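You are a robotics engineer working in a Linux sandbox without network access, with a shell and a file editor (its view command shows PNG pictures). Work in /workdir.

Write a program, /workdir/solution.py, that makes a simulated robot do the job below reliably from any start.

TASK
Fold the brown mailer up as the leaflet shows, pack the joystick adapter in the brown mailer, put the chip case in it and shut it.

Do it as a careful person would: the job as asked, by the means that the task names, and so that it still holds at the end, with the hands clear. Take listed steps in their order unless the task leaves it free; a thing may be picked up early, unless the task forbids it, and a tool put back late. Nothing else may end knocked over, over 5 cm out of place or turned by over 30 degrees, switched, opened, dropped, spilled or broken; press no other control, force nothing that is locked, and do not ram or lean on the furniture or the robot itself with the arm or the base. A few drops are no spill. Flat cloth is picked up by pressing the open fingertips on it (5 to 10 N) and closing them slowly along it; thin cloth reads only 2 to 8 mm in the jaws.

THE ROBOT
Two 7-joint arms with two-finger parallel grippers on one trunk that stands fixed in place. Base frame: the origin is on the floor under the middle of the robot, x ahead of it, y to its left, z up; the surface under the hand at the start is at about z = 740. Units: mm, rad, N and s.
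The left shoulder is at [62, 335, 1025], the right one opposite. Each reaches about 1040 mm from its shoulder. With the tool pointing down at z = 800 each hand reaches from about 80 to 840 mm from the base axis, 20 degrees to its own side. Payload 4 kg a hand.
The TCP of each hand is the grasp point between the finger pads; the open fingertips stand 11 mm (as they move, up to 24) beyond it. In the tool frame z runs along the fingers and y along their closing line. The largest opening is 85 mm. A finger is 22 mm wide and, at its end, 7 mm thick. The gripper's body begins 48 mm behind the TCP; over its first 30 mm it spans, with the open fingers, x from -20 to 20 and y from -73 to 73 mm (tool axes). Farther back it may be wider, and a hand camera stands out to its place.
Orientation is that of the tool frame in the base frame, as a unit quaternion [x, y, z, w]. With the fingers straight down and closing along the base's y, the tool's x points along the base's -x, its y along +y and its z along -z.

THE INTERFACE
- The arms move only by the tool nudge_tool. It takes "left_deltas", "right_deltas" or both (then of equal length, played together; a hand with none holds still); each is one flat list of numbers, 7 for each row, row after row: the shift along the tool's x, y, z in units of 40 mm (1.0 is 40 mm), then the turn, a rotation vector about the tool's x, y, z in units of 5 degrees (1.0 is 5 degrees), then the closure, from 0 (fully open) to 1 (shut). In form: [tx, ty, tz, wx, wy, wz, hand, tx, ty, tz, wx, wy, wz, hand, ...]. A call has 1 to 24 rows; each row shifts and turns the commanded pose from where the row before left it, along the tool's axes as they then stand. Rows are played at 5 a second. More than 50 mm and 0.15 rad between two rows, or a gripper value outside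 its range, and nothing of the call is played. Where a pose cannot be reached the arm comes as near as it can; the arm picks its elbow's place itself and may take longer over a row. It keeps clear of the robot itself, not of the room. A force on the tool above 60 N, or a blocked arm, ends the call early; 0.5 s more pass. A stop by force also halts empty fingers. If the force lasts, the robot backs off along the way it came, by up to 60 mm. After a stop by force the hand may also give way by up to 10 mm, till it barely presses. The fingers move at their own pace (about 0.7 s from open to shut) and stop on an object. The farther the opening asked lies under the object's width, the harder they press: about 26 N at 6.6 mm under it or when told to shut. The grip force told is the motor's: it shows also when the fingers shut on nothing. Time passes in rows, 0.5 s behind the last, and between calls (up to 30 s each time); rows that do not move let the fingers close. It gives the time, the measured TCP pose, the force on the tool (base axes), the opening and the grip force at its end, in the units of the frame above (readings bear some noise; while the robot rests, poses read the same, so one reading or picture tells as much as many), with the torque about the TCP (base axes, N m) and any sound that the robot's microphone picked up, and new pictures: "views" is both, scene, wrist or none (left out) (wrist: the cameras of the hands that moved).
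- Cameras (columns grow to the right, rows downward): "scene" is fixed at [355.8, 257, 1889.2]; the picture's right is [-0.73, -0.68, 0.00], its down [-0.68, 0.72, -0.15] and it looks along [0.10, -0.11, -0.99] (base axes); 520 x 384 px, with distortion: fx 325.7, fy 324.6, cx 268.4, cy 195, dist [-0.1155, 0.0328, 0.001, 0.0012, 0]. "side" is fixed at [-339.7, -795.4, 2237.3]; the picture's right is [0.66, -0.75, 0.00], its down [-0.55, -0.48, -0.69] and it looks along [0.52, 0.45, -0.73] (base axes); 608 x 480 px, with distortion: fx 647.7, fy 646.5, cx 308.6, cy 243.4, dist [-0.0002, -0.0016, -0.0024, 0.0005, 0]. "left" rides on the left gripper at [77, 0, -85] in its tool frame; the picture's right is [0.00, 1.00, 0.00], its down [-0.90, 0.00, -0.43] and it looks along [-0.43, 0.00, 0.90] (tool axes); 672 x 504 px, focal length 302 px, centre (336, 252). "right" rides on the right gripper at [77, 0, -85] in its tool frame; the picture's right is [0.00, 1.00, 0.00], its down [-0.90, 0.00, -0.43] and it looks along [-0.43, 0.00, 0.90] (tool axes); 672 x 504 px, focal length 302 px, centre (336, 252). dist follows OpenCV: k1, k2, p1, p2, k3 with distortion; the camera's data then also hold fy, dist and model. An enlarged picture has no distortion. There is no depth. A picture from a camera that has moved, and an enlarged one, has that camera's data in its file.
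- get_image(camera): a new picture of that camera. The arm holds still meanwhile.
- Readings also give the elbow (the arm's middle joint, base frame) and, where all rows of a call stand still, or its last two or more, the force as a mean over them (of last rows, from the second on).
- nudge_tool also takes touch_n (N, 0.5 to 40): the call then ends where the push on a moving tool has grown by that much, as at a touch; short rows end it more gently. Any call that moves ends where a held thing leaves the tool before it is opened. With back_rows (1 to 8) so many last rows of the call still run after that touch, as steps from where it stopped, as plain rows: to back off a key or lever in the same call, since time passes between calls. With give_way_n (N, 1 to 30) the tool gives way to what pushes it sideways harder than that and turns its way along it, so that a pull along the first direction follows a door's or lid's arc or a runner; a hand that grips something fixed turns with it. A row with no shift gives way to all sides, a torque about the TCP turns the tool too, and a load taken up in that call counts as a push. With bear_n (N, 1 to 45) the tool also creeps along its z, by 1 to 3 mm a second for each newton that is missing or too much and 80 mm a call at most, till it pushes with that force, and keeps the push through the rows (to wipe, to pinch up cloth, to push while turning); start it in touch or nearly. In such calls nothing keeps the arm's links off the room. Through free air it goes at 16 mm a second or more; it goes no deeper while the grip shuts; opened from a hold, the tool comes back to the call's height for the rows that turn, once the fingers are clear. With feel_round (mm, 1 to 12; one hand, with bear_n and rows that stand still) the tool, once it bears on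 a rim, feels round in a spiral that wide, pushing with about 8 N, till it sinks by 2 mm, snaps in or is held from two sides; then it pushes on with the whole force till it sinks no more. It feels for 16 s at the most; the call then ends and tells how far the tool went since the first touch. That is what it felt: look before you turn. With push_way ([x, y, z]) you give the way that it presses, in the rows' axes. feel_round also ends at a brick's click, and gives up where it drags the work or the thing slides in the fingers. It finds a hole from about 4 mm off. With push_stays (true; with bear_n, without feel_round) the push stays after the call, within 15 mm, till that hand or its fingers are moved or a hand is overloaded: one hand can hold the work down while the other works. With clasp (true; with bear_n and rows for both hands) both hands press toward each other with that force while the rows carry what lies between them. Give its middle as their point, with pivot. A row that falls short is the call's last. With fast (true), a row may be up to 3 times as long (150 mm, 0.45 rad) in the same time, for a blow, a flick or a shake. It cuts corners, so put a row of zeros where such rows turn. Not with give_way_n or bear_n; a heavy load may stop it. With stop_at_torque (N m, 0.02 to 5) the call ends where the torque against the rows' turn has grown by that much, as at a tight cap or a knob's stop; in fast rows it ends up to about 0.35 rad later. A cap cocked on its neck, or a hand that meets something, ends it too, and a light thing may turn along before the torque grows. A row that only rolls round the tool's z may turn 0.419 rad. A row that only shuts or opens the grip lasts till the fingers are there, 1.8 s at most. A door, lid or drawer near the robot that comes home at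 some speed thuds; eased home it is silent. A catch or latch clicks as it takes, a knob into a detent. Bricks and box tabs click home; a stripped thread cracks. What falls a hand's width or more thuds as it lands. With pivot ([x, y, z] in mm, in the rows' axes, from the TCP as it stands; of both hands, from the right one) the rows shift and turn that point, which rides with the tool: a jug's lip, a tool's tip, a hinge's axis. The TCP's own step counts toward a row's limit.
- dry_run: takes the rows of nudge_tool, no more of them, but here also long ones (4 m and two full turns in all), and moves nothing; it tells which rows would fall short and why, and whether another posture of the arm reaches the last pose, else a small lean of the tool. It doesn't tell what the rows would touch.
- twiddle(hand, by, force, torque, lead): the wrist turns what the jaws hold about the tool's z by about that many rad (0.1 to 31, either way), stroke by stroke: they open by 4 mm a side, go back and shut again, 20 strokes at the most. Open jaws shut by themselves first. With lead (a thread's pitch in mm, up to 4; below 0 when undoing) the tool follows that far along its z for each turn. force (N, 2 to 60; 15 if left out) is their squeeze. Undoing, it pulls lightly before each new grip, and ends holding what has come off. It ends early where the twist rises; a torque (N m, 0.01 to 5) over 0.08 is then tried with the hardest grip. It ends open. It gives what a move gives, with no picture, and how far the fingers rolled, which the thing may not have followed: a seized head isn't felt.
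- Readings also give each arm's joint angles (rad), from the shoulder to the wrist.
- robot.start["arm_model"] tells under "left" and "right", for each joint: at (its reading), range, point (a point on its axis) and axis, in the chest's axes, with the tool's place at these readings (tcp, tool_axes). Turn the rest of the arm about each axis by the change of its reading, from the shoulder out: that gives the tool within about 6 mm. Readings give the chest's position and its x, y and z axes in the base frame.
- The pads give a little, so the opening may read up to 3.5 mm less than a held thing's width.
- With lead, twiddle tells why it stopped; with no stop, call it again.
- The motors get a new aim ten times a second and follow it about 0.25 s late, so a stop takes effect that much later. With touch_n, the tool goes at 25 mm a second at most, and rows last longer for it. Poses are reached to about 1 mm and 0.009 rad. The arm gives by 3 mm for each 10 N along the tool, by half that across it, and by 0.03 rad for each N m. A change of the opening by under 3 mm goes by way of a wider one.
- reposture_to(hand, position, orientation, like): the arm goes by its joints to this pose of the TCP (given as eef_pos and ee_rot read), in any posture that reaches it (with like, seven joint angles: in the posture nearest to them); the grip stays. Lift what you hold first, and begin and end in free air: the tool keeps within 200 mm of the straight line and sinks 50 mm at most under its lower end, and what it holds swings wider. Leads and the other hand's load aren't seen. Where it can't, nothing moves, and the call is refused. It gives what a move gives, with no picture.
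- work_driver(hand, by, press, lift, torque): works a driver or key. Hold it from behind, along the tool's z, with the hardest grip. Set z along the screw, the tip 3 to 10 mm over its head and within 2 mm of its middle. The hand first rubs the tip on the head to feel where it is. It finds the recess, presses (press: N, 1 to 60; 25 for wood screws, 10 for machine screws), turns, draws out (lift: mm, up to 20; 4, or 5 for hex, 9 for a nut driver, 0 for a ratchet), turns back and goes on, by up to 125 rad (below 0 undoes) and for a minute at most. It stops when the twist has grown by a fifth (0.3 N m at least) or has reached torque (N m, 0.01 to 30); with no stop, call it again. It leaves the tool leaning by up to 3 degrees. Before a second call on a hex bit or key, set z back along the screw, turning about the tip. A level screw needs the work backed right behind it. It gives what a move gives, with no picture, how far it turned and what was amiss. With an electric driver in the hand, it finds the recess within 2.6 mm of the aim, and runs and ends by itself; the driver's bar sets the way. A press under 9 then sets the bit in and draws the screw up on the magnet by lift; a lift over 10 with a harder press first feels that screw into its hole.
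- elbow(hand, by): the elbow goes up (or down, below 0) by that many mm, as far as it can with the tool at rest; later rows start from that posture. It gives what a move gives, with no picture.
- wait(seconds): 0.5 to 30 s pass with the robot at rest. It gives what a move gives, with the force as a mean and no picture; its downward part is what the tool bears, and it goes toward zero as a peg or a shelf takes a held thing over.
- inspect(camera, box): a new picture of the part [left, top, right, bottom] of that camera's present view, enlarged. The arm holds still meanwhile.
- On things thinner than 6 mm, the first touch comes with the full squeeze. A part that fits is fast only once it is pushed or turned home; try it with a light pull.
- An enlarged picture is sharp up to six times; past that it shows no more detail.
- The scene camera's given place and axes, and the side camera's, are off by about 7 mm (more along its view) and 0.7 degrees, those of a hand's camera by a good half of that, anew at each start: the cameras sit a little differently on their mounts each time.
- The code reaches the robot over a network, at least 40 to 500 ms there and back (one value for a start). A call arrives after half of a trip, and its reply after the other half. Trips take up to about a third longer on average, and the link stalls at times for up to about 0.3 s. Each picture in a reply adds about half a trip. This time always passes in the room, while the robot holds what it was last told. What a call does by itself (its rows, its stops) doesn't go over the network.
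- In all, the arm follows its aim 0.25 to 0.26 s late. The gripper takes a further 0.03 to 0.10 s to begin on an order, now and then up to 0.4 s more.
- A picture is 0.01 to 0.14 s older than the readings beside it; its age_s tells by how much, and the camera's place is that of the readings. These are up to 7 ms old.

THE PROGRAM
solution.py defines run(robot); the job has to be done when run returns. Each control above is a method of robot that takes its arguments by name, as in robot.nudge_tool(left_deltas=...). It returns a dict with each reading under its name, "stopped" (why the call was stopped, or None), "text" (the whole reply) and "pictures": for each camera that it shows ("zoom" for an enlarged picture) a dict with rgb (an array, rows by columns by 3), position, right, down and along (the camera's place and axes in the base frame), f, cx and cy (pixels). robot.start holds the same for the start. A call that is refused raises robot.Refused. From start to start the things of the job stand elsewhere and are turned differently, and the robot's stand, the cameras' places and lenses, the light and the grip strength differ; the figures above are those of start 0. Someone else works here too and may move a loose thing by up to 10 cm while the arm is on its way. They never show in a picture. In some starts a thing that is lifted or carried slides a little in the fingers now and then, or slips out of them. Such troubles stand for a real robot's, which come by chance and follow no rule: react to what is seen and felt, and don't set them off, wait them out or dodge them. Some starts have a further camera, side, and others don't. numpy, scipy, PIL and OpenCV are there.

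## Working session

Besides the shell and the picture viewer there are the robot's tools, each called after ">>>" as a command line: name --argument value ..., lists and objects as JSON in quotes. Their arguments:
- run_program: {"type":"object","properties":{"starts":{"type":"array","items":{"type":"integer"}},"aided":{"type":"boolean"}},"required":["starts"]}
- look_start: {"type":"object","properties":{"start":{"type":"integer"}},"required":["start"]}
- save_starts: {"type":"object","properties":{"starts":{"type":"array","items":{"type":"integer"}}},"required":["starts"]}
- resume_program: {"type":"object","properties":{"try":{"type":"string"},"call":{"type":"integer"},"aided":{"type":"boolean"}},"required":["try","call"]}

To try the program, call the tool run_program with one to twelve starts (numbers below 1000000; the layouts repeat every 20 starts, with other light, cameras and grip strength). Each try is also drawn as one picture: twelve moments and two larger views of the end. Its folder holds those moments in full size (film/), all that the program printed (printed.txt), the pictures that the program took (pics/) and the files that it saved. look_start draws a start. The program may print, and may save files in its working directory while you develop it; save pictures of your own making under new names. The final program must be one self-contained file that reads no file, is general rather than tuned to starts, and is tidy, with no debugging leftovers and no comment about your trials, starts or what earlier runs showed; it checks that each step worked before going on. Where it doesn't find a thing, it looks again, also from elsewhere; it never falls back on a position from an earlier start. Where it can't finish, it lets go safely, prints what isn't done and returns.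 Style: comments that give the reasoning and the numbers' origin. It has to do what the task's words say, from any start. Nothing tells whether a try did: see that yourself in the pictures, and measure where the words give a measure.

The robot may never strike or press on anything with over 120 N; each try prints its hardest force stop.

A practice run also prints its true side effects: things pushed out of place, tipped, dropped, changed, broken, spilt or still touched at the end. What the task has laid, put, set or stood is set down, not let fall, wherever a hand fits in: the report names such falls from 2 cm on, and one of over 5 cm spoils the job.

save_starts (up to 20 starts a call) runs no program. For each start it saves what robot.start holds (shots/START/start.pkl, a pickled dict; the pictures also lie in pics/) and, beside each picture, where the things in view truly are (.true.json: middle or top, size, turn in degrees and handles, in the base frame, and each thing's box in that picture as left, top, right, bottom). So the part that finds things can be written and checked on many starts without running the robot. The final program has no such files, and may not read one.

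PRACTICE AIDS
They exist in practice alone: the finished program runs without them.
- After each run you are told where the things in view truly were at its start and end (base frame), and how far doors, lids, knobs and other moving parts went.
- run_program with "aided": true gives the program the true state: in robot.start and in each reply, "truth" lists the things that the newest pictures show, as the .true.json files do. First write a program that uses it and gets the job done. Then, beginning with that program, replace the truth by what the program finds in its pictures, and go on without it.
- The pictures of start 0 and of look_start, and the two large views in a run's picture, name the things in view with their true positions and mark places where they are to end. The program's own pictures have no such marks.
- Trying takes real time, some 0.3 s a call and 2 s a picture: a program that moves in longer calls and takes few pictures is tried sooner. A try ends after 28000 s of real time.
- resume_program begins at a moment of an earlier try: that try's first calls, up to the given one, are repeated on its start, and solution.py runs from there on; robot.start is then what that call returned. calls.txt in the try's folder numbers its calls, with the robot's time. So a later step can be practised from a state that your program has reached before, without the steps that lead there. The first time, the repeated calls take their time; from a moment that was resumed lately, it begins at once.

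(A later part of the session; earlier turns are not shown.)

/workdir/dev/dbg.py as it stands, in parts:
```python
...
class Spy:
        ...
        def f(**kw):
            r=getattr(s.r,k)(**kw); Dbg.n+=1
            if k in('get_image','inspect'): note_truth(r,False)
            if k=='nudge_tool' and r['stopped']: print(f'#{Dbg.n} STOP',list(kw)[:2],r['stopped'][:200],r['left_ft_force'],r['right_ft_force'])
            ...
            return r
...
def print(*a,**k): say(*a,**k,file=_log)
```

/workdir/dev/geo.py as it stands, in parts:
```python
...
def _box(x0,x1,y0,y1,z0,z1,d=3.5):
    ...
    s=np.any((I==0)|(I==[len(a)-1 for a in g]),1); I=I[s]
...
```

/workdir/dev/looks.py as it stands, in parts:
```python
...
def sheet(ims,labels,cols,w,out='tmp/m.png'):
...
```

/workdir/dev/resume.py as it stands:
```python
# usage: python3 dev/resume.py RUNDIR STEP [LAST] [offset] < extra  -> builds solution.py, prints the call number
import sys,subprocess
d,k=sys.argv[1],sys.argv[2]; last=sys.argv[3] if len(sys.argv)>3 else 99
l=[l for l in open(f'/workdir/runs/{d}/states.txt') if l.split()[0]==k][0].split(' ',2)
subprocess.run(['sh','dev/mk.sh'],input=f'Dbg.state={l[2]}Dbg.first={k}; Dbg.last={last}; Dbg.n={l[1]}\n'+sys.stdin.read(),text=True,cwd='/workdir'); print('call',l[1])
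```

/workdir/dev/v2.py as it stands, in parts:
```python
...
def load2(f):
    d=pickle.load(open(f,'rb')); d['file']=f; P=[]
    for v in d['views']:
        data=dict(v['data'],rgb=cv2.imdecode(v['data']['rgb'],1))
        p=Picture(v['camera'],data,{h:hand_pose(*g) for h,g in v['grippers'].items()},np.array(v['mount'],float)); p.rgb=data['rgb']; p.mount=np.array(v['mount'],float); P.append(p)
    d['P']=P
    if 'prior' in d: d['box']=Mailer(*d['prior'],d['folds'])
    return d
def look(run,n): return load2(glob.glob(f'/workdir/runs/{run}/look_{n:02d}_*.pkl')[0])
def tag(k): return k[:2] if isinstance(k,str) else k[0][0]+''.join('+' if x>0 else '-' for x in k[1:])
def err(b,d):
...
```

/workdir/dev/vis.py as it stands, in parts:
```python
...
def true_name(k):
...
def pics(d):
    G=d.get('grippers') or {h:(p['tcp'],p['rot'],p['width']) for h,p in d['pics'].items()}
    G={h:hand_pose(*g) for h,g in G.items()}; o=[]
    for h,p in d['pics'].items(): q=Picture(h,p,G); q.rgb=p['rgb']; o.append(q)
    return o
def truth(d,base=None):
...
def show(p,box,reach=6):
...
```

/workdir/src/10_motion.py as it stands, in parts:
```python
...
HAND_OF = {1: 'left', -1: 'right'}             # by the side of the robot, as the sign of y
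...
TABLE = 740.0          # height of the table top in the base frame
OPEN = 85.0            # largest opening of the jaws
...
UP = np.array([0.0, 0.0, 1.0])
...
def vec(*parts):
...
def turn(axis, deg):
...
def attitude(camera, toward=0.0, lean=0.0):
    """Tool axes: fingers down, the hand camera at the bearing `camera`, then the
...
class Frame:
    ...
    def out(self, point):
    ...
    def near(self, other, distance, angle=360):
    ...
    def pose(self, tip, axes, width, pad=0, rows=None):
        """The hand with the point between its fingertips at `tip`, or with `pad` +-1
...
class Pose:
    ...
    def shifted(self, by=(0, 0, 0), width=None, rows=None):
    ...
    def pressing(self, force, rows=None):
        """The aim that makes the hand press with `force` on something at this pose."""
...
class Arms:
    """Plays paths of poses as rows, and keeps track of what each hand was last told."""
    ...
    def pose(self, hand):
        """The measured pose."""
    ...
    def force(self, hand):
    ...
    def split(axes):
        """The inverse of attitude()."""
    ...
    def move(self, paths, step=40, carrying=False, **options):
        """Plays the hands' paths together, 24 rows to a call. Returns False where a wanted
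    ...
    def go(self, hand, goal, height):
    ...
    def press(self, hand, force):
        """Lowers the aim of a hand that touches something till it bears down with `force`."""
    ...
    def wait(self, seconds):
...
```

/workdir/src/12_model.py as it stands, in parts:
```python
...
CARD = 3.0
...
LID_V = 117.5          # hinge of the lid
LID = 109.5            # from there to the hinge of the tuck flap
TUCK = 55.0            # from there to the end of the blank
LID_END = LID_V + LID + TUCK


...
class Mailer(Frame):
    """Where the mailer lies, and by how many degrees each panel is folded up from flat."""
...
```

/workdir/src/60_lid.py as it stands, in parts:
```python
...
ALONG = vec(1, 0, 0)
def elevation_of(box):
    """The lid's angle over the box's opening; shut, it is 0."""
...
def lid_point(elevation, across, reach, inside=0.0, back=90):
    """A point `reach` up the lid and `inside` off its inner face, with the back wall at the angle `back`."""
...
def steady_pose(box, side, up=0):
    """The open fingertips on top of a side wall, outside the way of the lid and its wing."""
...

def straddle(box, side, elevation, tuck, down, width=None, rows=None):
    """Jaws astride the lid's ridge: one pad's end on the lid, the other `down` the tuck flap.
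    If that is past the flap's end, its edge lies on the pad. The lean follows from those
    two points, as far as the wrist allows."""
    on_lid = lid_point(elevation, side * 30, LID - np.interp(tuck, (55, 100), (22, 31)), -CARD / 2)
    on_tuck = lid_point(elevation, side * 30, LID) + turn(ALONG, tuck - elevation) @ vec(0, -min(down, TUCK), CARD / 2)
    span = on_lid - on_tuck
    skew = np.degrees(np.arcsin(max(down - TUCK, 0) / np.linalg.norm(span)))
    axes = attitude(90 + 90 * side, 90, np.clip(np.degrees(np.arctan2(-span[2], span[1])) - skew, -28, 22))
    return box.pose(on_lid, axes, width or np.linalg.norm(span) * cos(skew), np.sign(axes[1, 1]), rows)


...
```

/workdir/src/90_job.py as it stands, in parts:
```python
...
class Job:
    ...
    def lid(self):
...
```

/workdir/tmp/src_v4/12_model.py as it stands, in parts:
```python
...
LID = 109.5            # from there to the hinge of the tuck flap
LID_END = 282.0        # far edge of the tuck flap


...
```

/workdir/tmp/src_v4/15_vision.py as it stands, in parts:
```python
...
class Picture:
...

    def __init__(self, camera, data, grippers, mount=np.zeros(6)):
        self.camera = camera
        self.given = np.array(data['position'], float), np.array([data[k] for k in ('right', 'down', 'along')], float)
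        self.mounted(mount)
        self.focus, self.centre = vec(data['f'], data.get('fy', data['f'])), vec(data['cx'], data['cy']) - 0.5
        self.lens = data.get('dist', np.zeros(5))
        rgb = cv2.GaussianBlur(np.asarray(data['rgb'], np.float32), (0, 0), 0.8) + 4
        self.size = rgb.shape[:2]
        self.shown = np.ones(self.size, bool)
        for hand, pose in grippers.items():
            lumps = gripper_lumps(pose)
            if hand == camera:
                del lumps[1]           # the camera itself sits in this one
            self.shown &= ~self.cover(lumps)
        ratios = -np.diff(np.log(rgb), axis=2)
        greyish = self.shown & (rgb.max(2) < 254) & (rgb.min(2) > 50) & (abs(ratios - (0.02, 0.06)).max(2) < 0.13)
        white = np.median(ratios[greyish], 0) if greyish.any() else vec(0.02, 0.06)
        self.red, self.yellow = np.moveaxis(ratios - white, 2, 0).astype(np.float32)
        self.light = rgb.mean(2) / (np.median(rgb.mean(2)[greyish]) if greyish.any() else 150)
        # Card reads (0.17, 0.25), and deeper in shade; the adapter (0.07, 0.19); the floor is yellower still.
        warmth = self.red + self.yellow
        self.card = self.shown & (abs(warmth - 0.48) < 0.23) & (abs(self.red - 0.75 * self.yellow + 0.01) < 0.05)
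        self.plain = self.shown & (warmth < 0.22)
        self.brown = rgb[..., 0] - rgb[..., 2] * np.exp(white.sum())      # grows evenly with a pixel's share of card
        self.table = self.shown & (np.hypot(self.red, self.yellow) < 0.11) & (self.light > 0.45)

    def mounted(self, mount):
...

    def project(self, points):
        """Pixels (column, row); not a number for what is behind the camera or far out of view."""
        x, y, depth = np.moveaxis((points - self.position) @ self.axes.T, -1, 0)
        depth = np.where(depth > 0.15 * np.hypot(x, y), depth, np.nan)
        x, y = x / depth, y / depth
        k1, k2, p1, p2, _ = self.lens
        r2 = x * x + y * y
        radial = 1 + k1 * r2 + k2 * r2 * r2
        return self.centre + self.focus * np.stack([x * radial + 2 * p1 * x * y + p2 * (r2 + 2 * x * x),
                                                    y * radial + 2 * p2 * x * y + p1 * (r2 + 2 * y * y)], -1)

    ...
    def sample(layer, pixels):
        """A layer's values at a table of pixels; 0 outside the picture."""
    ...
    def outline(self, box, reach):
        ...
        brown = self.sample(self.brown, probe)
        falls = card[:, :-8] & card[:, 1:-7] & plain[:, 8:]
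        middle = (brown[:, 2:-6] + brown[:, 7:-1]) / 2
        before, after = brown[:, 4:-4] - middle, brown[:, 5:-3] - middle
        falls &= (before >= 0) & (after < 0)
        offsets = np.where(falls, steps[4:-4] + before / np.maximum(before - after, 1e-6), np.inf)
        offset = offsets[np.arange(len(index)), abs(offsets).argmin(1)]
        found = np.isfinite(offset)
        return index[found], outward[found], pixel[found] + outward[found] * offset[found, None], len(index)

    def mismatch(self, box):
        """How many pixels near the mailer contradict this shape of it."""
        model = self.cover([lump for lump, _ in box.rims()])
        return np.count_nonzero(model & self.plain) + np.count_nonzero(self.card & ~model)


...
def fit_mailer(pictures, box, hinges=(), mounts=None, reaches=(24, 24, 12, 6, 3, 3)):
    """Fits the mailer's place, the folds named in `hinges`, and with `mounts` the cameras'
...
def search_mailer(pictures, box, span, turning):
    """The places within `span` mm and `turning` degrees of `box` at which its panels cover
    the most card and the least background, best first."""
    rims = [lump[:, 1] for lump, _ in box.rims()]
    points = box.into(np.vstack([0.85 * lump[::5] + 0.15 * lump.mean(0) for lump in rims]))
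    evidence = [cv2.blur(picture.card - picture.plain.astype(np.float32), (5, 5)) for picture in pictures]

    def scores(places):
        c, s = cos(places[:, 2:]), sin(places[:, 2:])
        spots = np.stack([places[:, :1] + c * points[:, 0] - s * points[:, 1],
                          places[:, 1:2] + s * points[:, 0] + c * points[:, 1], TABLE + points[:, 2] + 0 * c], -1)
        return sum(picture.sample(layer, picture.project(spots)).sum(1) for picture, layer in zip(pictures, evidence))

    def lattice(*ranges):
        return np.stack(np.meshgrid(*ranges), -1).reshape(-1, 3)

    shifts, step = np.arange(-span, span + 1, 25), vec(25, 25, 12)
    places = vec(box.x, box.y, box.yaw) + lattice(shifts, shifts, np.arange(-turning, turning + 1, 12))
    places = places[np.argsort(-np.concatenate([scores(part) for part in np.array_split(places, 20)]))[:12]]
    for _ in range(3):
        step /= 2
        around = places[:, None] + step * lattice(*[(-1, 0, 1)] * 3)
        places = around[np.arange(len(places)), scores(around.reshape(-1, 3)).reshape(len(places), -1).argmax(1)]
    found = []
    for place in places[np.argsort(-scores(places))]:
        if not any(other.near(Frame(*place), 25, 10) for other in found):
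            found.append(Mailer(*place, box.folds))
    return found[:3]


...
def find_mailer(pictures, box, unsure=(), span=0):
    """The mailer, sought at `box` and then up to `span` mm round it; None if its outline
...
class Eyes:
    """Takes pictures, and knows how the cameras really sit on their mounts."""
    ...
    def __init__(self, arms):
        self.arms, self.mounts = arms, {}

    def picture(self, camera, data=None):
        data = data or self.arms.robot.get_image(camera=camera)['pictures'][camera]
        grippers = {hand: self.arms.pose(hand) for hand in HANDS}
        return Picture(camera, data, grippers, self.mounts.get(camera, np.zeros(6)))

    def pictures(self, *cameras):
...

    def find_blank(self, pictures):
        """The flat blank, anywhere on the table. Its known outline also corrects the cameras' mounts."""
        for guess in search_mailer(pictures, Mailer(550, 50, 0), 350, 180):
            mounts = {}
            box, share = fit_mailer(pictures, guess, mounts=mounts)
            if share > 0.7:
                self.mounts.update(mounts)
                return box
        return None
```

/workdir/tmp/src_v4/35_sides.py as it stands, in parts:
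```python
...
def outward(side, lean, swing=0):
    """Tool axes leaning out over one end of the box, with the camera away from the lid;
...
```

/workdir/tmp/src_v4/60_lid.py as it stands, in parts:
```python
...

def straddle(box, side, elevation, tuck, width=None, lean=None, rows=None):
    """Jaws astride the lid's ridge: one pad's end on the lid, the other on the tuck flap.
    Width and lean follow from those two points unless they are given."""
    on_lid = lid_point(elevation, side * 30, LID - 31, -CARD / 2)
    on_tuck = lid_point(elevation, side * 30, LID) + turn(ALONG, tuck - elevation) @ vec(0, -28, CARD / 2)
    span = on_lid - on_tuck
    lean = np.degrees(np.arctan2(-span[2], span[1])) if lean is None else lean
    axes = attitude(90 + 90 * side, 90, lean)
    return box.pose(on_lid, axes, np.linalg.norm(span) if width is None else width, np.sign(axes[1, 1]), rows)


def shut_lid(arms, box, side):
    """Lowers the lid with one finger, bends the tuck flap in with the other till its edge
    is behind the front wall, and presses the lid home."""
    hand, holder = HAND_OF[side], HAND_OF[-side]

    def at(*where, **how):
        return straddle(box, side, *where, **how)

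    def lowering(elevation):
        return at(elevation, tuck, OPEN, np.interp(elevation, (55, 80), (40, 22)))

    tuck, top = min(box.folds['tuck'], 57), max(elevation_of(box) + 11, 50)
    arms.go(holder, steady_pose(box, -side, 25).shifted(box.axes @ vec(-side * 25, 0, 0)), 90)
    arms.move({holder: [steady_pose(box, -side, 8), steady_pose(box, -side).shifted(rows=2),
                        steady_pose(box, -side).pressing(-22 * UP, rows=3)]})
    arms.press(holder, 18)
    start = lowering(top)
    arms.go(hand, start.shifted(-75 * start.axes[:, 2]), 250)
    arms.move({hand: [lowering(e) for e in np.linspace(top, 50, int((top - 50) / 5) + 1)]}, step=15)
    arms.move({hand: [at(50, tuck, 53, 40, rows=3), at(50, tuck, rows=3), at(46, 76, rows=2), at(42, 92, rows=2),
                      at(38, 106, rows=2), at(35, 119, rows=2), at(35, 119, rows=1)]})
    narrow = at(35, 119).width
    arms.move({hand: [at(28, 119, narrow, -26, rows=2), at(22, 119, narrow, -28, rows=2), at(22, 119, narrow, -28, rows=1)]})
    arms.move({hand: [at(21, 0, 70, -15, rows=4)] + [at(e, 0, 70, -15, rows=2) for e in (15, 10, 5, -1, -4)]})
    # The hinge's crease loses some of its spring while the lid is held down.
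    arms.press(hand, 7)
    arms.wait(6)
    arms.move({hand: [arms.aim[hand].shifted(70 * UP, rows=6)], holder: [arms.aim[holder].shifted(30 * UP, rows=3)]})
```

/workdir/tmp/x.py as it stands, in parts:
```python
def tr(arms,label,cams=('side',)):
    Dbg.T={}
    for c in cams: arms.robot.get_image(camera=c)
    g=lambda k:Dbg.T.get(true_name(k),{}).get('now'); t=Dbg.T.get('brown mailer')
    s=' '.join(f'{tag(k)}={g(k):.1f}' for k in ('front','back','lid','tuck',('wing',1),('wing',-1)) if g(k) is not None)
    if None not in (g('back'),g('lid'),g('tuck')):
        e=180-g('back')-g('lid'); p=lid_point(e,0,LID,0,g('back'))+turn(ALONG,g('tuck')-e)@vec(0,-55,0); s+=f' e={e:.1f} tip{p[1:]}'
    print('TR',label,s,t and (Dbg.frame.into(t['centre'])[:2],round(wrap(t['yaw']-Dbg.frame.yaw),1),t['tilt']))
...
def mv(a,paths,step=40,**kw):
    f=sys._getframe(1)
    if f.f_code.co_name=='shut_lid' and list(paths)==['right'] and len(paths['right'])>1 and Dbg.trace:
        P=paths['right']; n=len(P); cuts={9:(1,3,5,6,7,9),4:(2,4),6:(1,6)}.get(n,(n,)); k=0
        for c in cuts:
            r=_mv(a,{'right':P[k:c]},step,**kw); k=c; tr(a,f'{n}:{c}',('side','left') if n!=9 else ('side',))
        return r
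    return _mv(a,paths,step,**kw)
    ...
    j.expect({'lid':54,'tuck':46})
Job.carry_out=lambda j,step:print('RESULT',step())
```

```bash
cd /workdir; python3 - <<'EOF'
p='src/60_lid.py'; s=open(p).read()
i=s.index('def straddle(')
s=s[:i]+'''def straddle(box, side, elevation, tuck, width=None, lean=None, rows=None):
    """Jaws astride the lid's ridge: one pad's end on the lid, the other on the tuck flap.
    Width and lean follow from those two points unless they are given."""
    on_lid = lid_point(elevation, side * 30, LID - 31, -CARD / 2)
    on_tuck = lid_point(elevation, side * 30, LID) + turn(ALONG, tuck - elevation) @ vec(0, -28, CARD / 2)
    span = on_lid - on_tuck
    lean = max(np.degrees(np.arctan2(-span[2], span[1])), -28) if lean is None else lean      # the wrist goes to -38
    axes = attitude(90 + 90 * side, 90, lean)
    return box.pose(on_lid, axes, np.linalg.norm(span) if width is None else width, np.sign(axes[1, 1]), rows)


def shut_lid(arms, box, side):
    """Lowers the lid with one finger, bends the tuck flap in with the other till its edge
    is behind the front wall, and presses the lid home."""
    hand, holder = HAND_OF[side], HAND_OF[-side]

    def at(*where, **how):
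        return straddle(box, side, *where, **how)

    arms.go(holder, steady_pose(box, -side, 25).shifted(box.axes @ vec(-side * 25, 0, 0)), 90)
    arms.move({holder: [steady_pose(box, -side, 8), steady_pose(box, -side).shifted(rows=2),
                        steady_pose(box, -side).pressing(-22 * UP, rows=3)]})
    arms.press(holder, 18)
    # The flap bends only while the lid's own spring holds against the push: 20 degrees under its rest.
    tuck, top, low = box.folds['tuck'], elevation_of(box) + 11, np.clip(elevation_of(box) - 20, 15, 50)
    down = [at(e, tuck, OPEN, np.interp(e, (15, 50, 55, 80), (15, 40, 40, 22)))
            for e in np.linspace(top, low, int((top - low) / 5) + 2)]
    arms.go(hand, down[0].shifted(-75 * down[0].axes[:, 2]), 250)
    arms.move({hand: down}, step=15)
    # The flap's edge clears the front wall from 30 degrees up, and is behind it from a fold of 104 on.
    bend = [(low, tuck), (max(low - 4, 15), 76), (max(low - 8, 24), 90), (max(low - 12, 34), 102), (36, 114), (36, 114)]
    arms.move({hand: [at(low, tuck, lean=Arms.split(down[-1].axes)[2], rows=3)] + [at(*step, rows=3) for step in bend]})
    if arms.force(hand) @ box.axes[:, 1] < -1.5:       # the bent flap pushes back with about 4 N
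        give = arms.aim[hand].tip - arms.pose(hand).tip
        arms.move({hand: [at(e, 114, rows=2).shifted(give) for e in (35, 28, 22, 22)]})
        arms.move({hand: [at(21, 0, 70, -15, rows=4)] + [at(e, 0, 70, -15, rows=2) for e in (15, 10, 5, -1, -4)]})
        # The hinge's crease loses some of its spring while the lid is held down.
        arms.press(hand, 7)
        arms.wait(6)
    arms.move({hand: [arms.aim[hand].shifted(140 * UP, 70, rows=9)]})
    arms.move({holder: [arms.aim[holder].shifted(30 * UP, rows=3)]})
'''
open(p,'w').write(s)
p='src/12_model.py'; s=open(p).read()
s=s.replace("TUCK = 55.0            # from there to the end of the blank\nLID_END = LID_V + LID + TUCK\n","LID_END = 282.0        # far edge of the tuck flap\n")
open(p,'w').write(s)
p='tmp/x.py'; s=open(p).read()
s=s.replace("cuts={9:(1,3,5,6,7,9),4:(2,4),6:(1,6)}.get(n,(n,))","cuts={7:(2,3,4,5,7),4:(1,2,4),6:(1,6)}.get(n,(n,))").replace("('side','left') if n!=9 else ('side',)","('side',)")
s=s.replace("Job.carry_out=lambda j,step:print('RESULT',step())","")
open('tmp/lid.py','w').write(s)
EOF
(cat tmp/lid.py; echo "Job.carry_out=lambda j,step:(pop(j),print('RESULT',step()))") | python3 dev/resume.py 047_start4 15
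```

```text
call 275
```

>>> resume_program --try "047_start4" --call 275 --aided true

```text
start 4: the program ran to its end; ended at 679 s after 56 calls; force stops 0; side effects: none; picture: runs/051_start4/film.png
truly, at the start (base frame, mm): brown mailer middle [507.0, 218.0, 741.0], turned -101.0 degrees; joystick adapter middle [540.0, 497.0, 748.0], turned 127.0 degrees; brown mailer inside top [511.0, 217.0, 743.0], turned -101.0 degrees; chip case middle [657.0, -33.0, 748.0], turned 71.0 degrees; brown mailer left front ear middle [445.0, 348.0, 741.0], turned to -0.0 degrees (shut 90.0, open 0.0); brown mailer front wall middle [422.0, 235.0, 741.0], turned to 0.0 degrees (shut 90.0, open 0.0); teal club t-shirt middle [618.0, -507.0, 766.0]; brown mailer left outer wall middle [531.0, 340.0, 741.0], turned to -0.0 degrees (shut 90.0, open 0.0); brown mailer left wall top middle [538.0, 373.0, 741.0], turned to 0.0 degrees (shut 90.0, open 0.0); brown mailer right front ear middle [401.0, 122.0, 741.0], turned to -0.0 degrees (shut 90.0, open 0.0); brown mailer left inner wall middle [544.0, 406.0, 741.0], turned to 0.0 degrees (shut 90.0, open 0.0); brown mailer right outer wall middle [483.0, 97.0, 741.0], turned to -0.0 degrees (shut 90.0, open 0.0); brown mailer left back ear middle [613.0, 314.0, 741.0], turned to 0.0 degrees (shut 90.0, open 0.0); brown mailer back wall middle [593.0, 201.0, 741.0], turned to -0.0 degrees (shut 90.0, open 0.0); brown mailer right wall top middle [476.0, 63.0, 741.0], turned to 0.0 degrees (shut 90.0, open 0.0); brown mailer right inner wall middle [470.0, 31.0, 741.0], turned to 0.0 degrees (shut 90.0, open 0.0)
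truly, at the end (base frame, mm): brown mailer middle [477.0, -5.0, 741.0], turned 89.0 degrees; joystick adapter middle [479.0, 22.0, 751.0], turned 89.0 degrees; brown mailer inside top [473.0, -5.0, 743.0], turned 89.0 degrees; chip case middle [476.0, -37.0, 751.0], turned 89.0 degrees; brown mailer right wall top middle [479.0, 85.0, 803.0], turned to 80.6 degrees (shut 90.0, open 0.0); brown mailer left wall top middle [476.0, -96.0, 803.0], turned to 82.3 degrees (shut 90.0, open 0.0); brown mailer left front ear middle [507.0, -96.0, 771.0], turned to 89.5 degrees (shut 90.0, open 0.0); brown mailer right front ear middle [511.0, 84.0, 771.0], turned to 89.5 degrees (shut 90.0, open 0.0); brown mailer right outer wall middle [479.0, 88.0, 772.0], turned to 89.6 degrees (shut 90.0, open 0.0); brown mailer left outer wall middle [476.0, -99.0, 772.0], turned to 89.6 degrees (shut 90.0, open 0.0); brown mailer right inner wall middle [479.0, 81.0, 774.0], turned to 98.7 degrees (shut 90.0, open 0.0); brown mailer left inner wall middle [476.0, -92.0, 773.0], turned to 97.0 degrees (shut 90.0, open 0.0); brown mailer left lid wing middle [468.0, -88.0, 777.0], turned to 89.0 degrees (shut 90.0, open 0.0); brown mailer left back ear middle [441.0, -95.0, 773.0], turned to 89.5 degrees (shut 90.0, open 0.0); brown mailer front wall middle [534.0, -7.0, 772.0], turned to 89.8 degrees (shut 90.0, open 0.0); brown mailer lid middle [469.0, -5.0, 800.0], turned to 98.3 degrees (shut 90.0, open 0.0)
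truly, parts that move: brown mailer left front ear turns from 90 (shut) to 0 (open) degrees: -0 at the start, -0 to 89.5 on the way, 89.5 at the end; brown mailer front wall turns from 90 (shut) to 0 (open) degrees: 0 at the start, 0 to 89.8 on the way, 89.8 at the end; brown mailer left outer wall turns from 90 (shut) to 0 (open) degrees: -0 at the start, -0 to 89.6 on the way, 89.6 at the end; brown mailer left wall top turns from 90 (shut) to 0 (open) degrees: 0 at the start, 0 to 82.3 on the way, 82.3 at the end; brown mailer right front ear turns from 90 (shut) to 0 (open) degrees: -0 at the start, -0 to 89.9 on the way, 89.5 at the end; brown mailer left inner wall turns from 90 (shut) to 0 (open) degrees: 0 at the start, 0 to 97.1 on the way, 97 at the end; brown mailer right outer wall turns from 90 (shut) to 0 (open) degrees: -0 at the start, -0 to 90.3 on the way, 89.6 at the end; brown mailer left back ear turns from 90 (shut) to 0 (open) degrees: 0 at the start, 0 to 89.5 on the way, 89.5 at the end
The mailer is folded, packed and shut.
```

```bash
cd /workdir; D=$(ls -d runs/* | tail -1); awk '/^TR/{p=1} p' $D/log.txt | grep -E -B1 "^(@|TR|==|RES|#[0-9]+ STOP)" | grep -v '^--' | sed -e 's/w+=.*w-=[0-9.]*//' -e 's/array//' | cut -c1-130 | head -40
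```

```text
TR popped fr=89.8 ba=91.2 li=49.1 tu=55.8  e=39.7 tip[-81.9 117.2] (([ 3.3, -1.3]), -0.1, 0)
== 15 shut the lid try 0 #285 614s
#290 mv 622s r [-190.2  -71.8  131.2] d[-0.2 -1.8  1.2] e0 F[ 0.3  0.2 -0.8] w0.0 ey-410   
@1 477,-5,90.2 s0.95 cpu1.2 err[0.3 2. ] 0.2 fr=89/90 ba=93/91 li=47/49 tu=56/56
#295 mv 635s r [-29.9 -56.7 106.9] d[0.1 0.2 2.4] e0 F[0.6 0.4 1.2] w85.0 ey-267   
TR 8:8 fr=89.8 li=65.6 tu=55.7 w-=88.8 (([-0.3, -2. ]), -0.2, 0)
#297 mv 638s r [-30.9 -42.9  87.3] d[-0.9  0.4 -0.6] e0 F[ 0.1 -0.   0.8] w54.2 ey-284   
TR 7:2 fr=89.8 li=68.9 tu=58.9 w-=88.8 (([-0.3, -2. ]), -0.2, 0)
#299 mv 639s r [-30.9 -43.   77.6] d[-0.9 -1.7  0.1] e0 F[-1.  -1.8  0.1] w49.2 ey-266   
TR 7:3 fr=89.8 li=74.0 tu=73.2 w-=88.8 (([-0.3, -2. ]), -0.2, 0)
#301 mv 641s r [-30.7 -36.7  88.5] d[-0.7 -1.3 -0.4] e0 F[-1.9 -3.4  0.7] w44.6 ey-273   
TR 7:4 fr=89.8 li=66.2 tu=89.3 w-=88.8 (([-0.3, -2. ]), -0.2, 0)
#303 mv 642s r [-29.8 -27.1 103.7] d[ 0.2 -0.2  0.8] e1 F[-0.6 -2.8  0.9] w40.0 ey-284   
TR 7:5 fr=89.8 li=61.4 tu=92.8 w-=88.8 (([-0.3, -1. ]), -0.2, 0)
#305 mv 644s r [-29.6 -22.9 105.3] d[ 0.4 -0.1  0.5] e0 F[-2.1 -3.9  2.1] w35.2 ey-279   
TR 7:7 fr=89.8 li=62.9 tu=97.9 w-=88.8 (([-0.3, -1. ]), -0.2, 0)
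#307 mv 646s r [-29.9 -23.  103.5] d[0.5 0.3 0.6] e0 F[-1.3 -2.8  1.2] w35.2 ey-277   
TR 4:1 fr=89.8 li=64.1 tu=98.2 w-=88.8 (([-0.3, -1. ]), -1.2, 0)
#309 mv 647s r [-30.  -27.3  94.2] d[0.4 0.5 1.3] e0 F[-1.4 -2.9  1.5] w35.2 ey-262   
TR 4:2 fr=89.8 li=70.6 tu=97.4 w-=88.8 (([-0.3, -0. ]), -1.2, 0)
#311 mv 648s r [-29.5 -30.4  84.8] d[0.9 0.6 0.2] e0 F[-1.4 -2.1  1.4] w35.2 ey-252   
TR 4:4 fr=89.8 li=75.8 tu=95.3 w-=88.8 (([-0.3, -0. ]), -1.2, 0)
#313 mv 650s r [-28.9 -47.6  82.4] d[ 1.1  2.4 -0.5] e1 F[1.  0.7 1.4] w70.4 ey-272   
TR 6:1 fr=89.8 li=75.8 tu=95.3 w-=88.8 (([-0.3, -0. ]), -1.2, 0)
#315 mv 653s r [-29.5 -56.9  50.4] d[ 0.5 -1.2  0.9] e0 F[ 0.6 -1.5  2.4] w70.4 ey-272   
TR 6:6 fr=89.8 li=98.3 tu=80.4 w-=89.0 (([-0.3, -0. ]), -1.2, 0)
#321 mv 665s r [-31.  -57.1 185.4] d[-1.  -1.4 -0.8] e0 F[-0.3 -0.4 -0.7] w69.9 ey-268   
#322 STOP ['left_deltas'] stopped in row 3 (left hand): the held thing left the tool; the commanded pose is now the measured one [
#331 mv 679s r [-189.9  -69.8  128.3] d[ 0.1  0.2 -1.7] e0 F[-0.2  0.2  0.4] w0.0 ey-428   
@2 476,-6,89.1 s0.94 cpu0.9 err[-1.  1.] 0.1 fr=89/90 ba=85 li=91/98 tu=90/80
RESULT True
```

```bash
cd /workdir; python3 - <<'EOF'
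p='src/60_lid.py'; s=open(p).read()
s=s.replace("""        # The hinge's crease loses some of its spring while the lid is held down.
        arms.press(hand, 7)
""","""        arms.press(hand, 9)
        # A stroke to the front draws the back wall upright, should the push have leant it out.
        arms.move({hand: [arms.aim[hand].shifted(box.axes @ vec(0, -14, 0), rows=5)]})
        # The hinge's crease loses some of its spring while the lid is held down.
""")
open(p,'w').write(s)

p='src/15_vision.py'; s=open(p).read()
s=s.replace("def __init__(self, camera, data, grippers, mount=np.zeros(6)):","def __init__(self, camera, data, grippers, mount, edge):")
s=s.replace("""        self.plain = self.shown & (warmth < 0.22)
""","""        self.plain = self.shown & (warmth < 0.22)
        # Dark card and the floor look much alike, so only card over the table is certain.
        self.surely_card = self.card & self.over_table(edge)
""")
s=s.replace("""    def project(self, points):""","""    def over_table(self, edge):
        \"\"\"The pixels whose rays meet the table's plane behind its near edge.\"\"\"
        pixels = np.stack(np.indices(self.size)[::-1], -1)
        rays = ((pixels - self.centre) / self.focus) @ self.axes[:2] + self.axes[2]
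        return (rays[..., 2] < 0) & (rays[..., 0] * (self.position[2] - TABLE) > rays[..., 2] * (self.position[0] - edge))

    def project(self, points):""")
s=s.replace("""        found one, the outward directions, the steps' pixels, and how many looked for one.\"\"\"""","""        found one, the outward directions, the steps' pixels, and how many could have found one.\"\"\"""")
s=s.replace("""        return index[found], outward[found], pixel[found] + outward[found] * offset[found, None], len(index)""",
"""        telling = found | plain[:, -1] | (self.sample(self.surely_card, probe)[:, -1] > 0.5)
        return index[found], outward[found], pixel[found] + outward[found] * offset[found, None], telling.sum()""")
s=s.replace("np.count_nonzero(self.card & ~model)","np.count_nonzero(self.surely_card & ~model)")
s=s.replace("cv2.blur(picture.card - picture.plain","cv2.blur(picture.surely_card - picture.plain")
s=s.replace("        self.arms, self.mounts = arms, {}\n","        self.arms, self.mounts = arms, {}\n        self.edge = None       # the x of the table's near edge\n")
s=s.replace("self.mounts.get(camera, np.zeros(6)))\n","self.mounts.get(camera, np.zeros(6)), self.edge or 0)\n")
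i=s.index("    def find_blank(")
s=s[:i]+'''    def find_blank(self, pictures, near=None):
        """The flat blank, `near` a place or anywhere on the table. Its known outline also corrects the cameras' mounts."""
        def guesses():
            if near:
                yield Mailer(near.x, near.y, near.yaw)
                yield from search_mailer(pictures, near, 125, 48)
            yield from search_mailer(pictures, Mailer(550, 50, 0), 350, 180)

        for guess in guesses():
            mounts = {}
            box, share = fit_mailer(pictures, guess, mounts=mounts)
            if share > 0.7:
                self.mounts.update(mounts)
                return box
        return None
'''
open(p,'w').write(s)
EOF
sed -i 's/q=Picture(h,p,G)/q=Picture(h,p,G,np.zeros(6),0)/' dev/vis.py
sed -i "s/np.array(v\['mount'\],float)); p.rgb/np.array(v['mount'],float),edge_of(f)); p.rgb/" dev/v2.py
cat >> dev/v2.py <<'EOF'
import os,re
def edge_of(f):
    try: return float(re.search(r"'edge': ([\d.]+)",open(os.path.dirname(f)+'/states.txt').read()).group(1))
    except Exception: return 0
EOF
cat > dev/replay.py <<'EOF'
# replays all stored box looks through the present vision: python3 dev/replay.py 'runs/047_*'
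from v2 import *
from multiprocessing import Pool
_fit=fit_mailer
import vis
def fit2(*a,**k):
    b,g=_fit(*a,**k); b.share=g; return b,g
vis.fit_mailer=fit2
def one(f):
    d=load2(f); t=time.process_time(); flat=not d['folds']['back']
    if flat:
        e=Eyes(None); b=e.find_blank(d['P'],d['box'])
    else: b=find_mailer(d['P'],d['box'],d['unsure'],d['span'])
    n=f.split('/')[-2]+f[-11:-8]+' '+''.join(p.camera[0] for p in d['P'])
    if b is None: return n+' NONE',True
    T=lambda k:d['truth'].get(true_name(k),{}).get('now'); e=err(b,d)
    off=[f'{tag(k)}={v:.0f}/{T(k):.0f}' for k,v in b.folds.items() if T(k) is not None and abs(T(k)-v)>5]
    off+=[f'{tag(k)}={v:.0f}!{d["folds"][k]:.0f}' for k,v in b.folds.items() if T(k) is None and abs(d['folds'][k]-v)>8]
    return f"{n} {'F' if flat else ''} s{b.share:.2f} t{time.process_time()-t:.1f} {e} "+' '.join(off), b.share<0.75 or abs(e).max()>2.2 or bool(off) or 'all' in sys.argv
if __name__=='__main__':
    R=Pool(os.cpu_count()).map(one,sorted(f for g in sys.argv[1].split() for f in glob.glob(g+'/look_*_box.pkl')),1)
    for r,bad in R:
        if bad: print(r)
    print(len(R))
EOF
nproc; time OMP_NUM_THREADS=1 OPENBLAS_NUM_THREADS=1 python3 dev/replay.py 'runs/047_*'
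```

```text
2
047_start0_07 lr F s0.95 t0.2 [-1.9  4.  -0.2] 
047_start0_08 lr F s0.91 t0.3 [-2.   4.6 -0.1] 
047_start0_10 ll  s0.82 t0.6 [ 0.2  0.6 -0.3] fr=91/84
047_start0_18 ll  s0.81 t0.9 [-0.3  0.3 -0.7] e+-=84/90
047_start0_23 rr  s0.96 t0.2 [ 0.1  0.6 -0.1] e+-=84/90
047_start0_24 ll  s0.89 t0.3 [-0.5  0.4 -0.4] e+-=84/90
047_start0_25 ll  s0.83 t0.4 [-0.3  0.7 -0.4] e+-=84/90
047_start0_26 ll  s0.85 t0.4 [-1.  -0.4 -0.4] e+-=84/90
047_start0_27 rr  s0.93 t0.3 [1.1 1.4 0.3] e+-=84/90
047_start0_28 rr  s0.96 t0.5 [ 0.8  2.4 -0.4] e+-=84/90 e--=84/90
047_start0_29 rr  s0.91 t0.2 [ 0.   0.3 -0.3] e+-=78/90 e--=84/90
047_start0_30 rr  s0.83 t1.0 [-0.1  1.7 -0.3] fr=64/88 e+-=79/90 e--=78/90
047_start0_31 rr  s0.85 t0.4 [-0.1  1.6 -0.3] fr=68/88 e+-=79/90 e--=78/90
047_start0_32 rr  s0.84 t0.9 [-0.2  0.7  0.1] fr=67/88 e+-=79/90 e--=78/90
047_start0_33 rr  s0.85 t0.2 [-0.2  0.6  0. ] fr=68/88 e+-=79/90 e--=78/90
047_start0_34 rr  s0.82 t1.1 [0.  1.7 0.3] fr=64/88 e+-=79/90 e--=78/90
047_start0_35 rr  s0.84 t0.2 [-0.3  1.5  0.3] fr=69/88 e+-=79/90 e--=78/90
047_start0_36 rr  s0.82 t0.8 [-0.1  0.6 -0.6] fr=67/88 e+-=80/90 e--=78/90
047_start11_10 ll  s0.92 t0.6 [-1.3  0.3  0. ] li=-20/-13
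047_start11_11 rr  s0.85 t0.2 [-1.   1.1 -0.4] e--=-1/-9
047_start11_15 ll  s0.86 t0.2 [-1.2  1.4 -0.3] e++=92/86
047_start11_23 rr  s0.97 t0.3 [-0.7  0.9 -0.4] e+-=84/90
047_start11_24 ll  s0.85 t0.3 [-1.2 -0.4 -0.5] e+-=84/90
047_start11_27 ll  s0.87 t0.7 [-1.3  1.  -0.5] li=-21/-15
047_start11_28 ll  s0.91 t0.7 [-0.9  0.7 -0.6] li=-20/-15
047_start11_29 ll  s0.90 t0.7 [-1.   0.5 -0.4] li=-20/-15
047_start13_09 lr F s0.91 t0.3 [ 2.7 -0.  -0.2] 
047_start13_10 lr F s0.93 t0.2 [ 2.4  1.3 -0.3] 
047_start13_11 lr F s0.91 t0.3 [2.9 2.1 0. ] 
047_start13_33 rr  s0.94 t0.9 [ 1.2  1.6 -0.3] li=84/91 e+-=84/90 e--=84/90
047_start15_05 lr F s0.95 t0.4 [-3.6 -2.8 -0.6] 
047_start15_06 lr F s0.93 t0.4 [-3.4 -1.6 -0.4] 
047_start15_22 ll  s0.89 t0.4 [-0.5  0.1 -0.3] e+-=84/90
047_start15_28 rr  s0.91 t1.2 [-0.1  0.4 -0.4] li=86/91 e+-=84/90
047_start4_05 lr F s0.92 t0.4 [-2.7  0.9 -0.4] 
047_start4_06 lr F s0.92 t0.4 [-3.4  0.8  0.4] 
047_start4_08 ll  s0.71 t0.8 [-0.7  0.4  0.1] 
047_start4_14 rr  s0.91 t1.9 [ 1.7  2.3 -0.4] e++=91/85 e--=83/90
047_start4_15 ll  s0.83 t0.5 [ 0.7 -1.1 -0.3] e++=92/85 e--=83/90
047_start4_16 ll  s0.85 t1.7 [-1.2 -0.1 -0.3] e--=83/90
047_start4_19 ll  s0.86 t0.4 [-0.6 -0.  -0.1] e--=78/90
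047_start4_22 ll  s0.83 t0.5 [-1.6 -0.3 -0.4] e+-=84/90
047_start4_23 ll  s0.76 t1.0 [-1.5 -0.5 -0.3] e+-=84/90
047_start4_26 rr  s0.98 t0.9 [-0.3  1.3  0.1] e--=84/90
047_start4_28 rr  s0.96 t2.3 [-0.4  1.5  0. ] e+-=83/90 e--=84/90
047_start4_29 rr  s0.97 t0.5 [-0.5  1.2  0.1] e+-=83/90 w+=96/91
047_start4_30 rr  s0.98 t2.1 [-0.   1.6 -0.3] e+-=83/90 w+=97/91
047_start4_31 rr  s0.98 t0.4 [ 0.5  1.3 -0.2] e+-=83/90 w+=99/91
047_start4_32 rr  s0.98 t1.6 [-0.4  1.1  0.1] e+-=81/90 w+=98/91 e--=84/90
047_start4_33 rr  s0.97 t0.5 [-0.4  0.4  0.3] e+-=81/90 w+=100/91
047_start4_34 rr  s0.98 t2.3 [-0.1  0.6  0.2] e+-=81/90 w+=101/91 e--=84/90
130
real	1m8.953s
user	2m6.083s
sys	0m3.896s
```

```bash
cd /workdir; cat > /tmp/a.py <<'EOF'
import sys; sys.path.insert(0,'dev')
from v2 import *
ims=[];L=[]
for run,n in (('047_start13',33),('047_start15',28)):
    d=look(run,n); b=truth(d); print({tag(k):round(v) for k,v in b.folds.items()})
    for p in d['P']:
        im=show(p,b); c=p.project(b.out((-20,0,40))).astype(int); x,y=np.clip(c[0]-150,0,372),np.clip(c[1]-110,0,284)
        ims.append(cv2.resize(im[y:y+220,x:x+300],None,fx=3,fy=3,interpolation=cv2.INTER_CUBIC)); L.append(f'{run} {n} {p.camera}')
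sheet(ims,L,2,800)
EOF
python3 /tmp/a.py
```

```text
{'fr': 89, 'ba': 90, 'li': 91, 'tu': 88, 'e++': 90, 'e+-': 90, 'o+': 90, 't+': 82, 'i+': 97, 'w+': 91, 'e-+': 90, 'e--': 90, 'o-': 90, 't-': 81, 'i-': 98, 'w-': 92}
{'fr': 89, 'ba': 90, 'li': 91, 'tu': 88, 'e++': 90, 'e+-': 90, 'o+': 90, 't+': 80, 'i+': 99, 'w+': 89, 'e-+': 90, 'e--': 90, 'o-': 90, 't-': 81, 'i-': 98, 'w-': 89}
```

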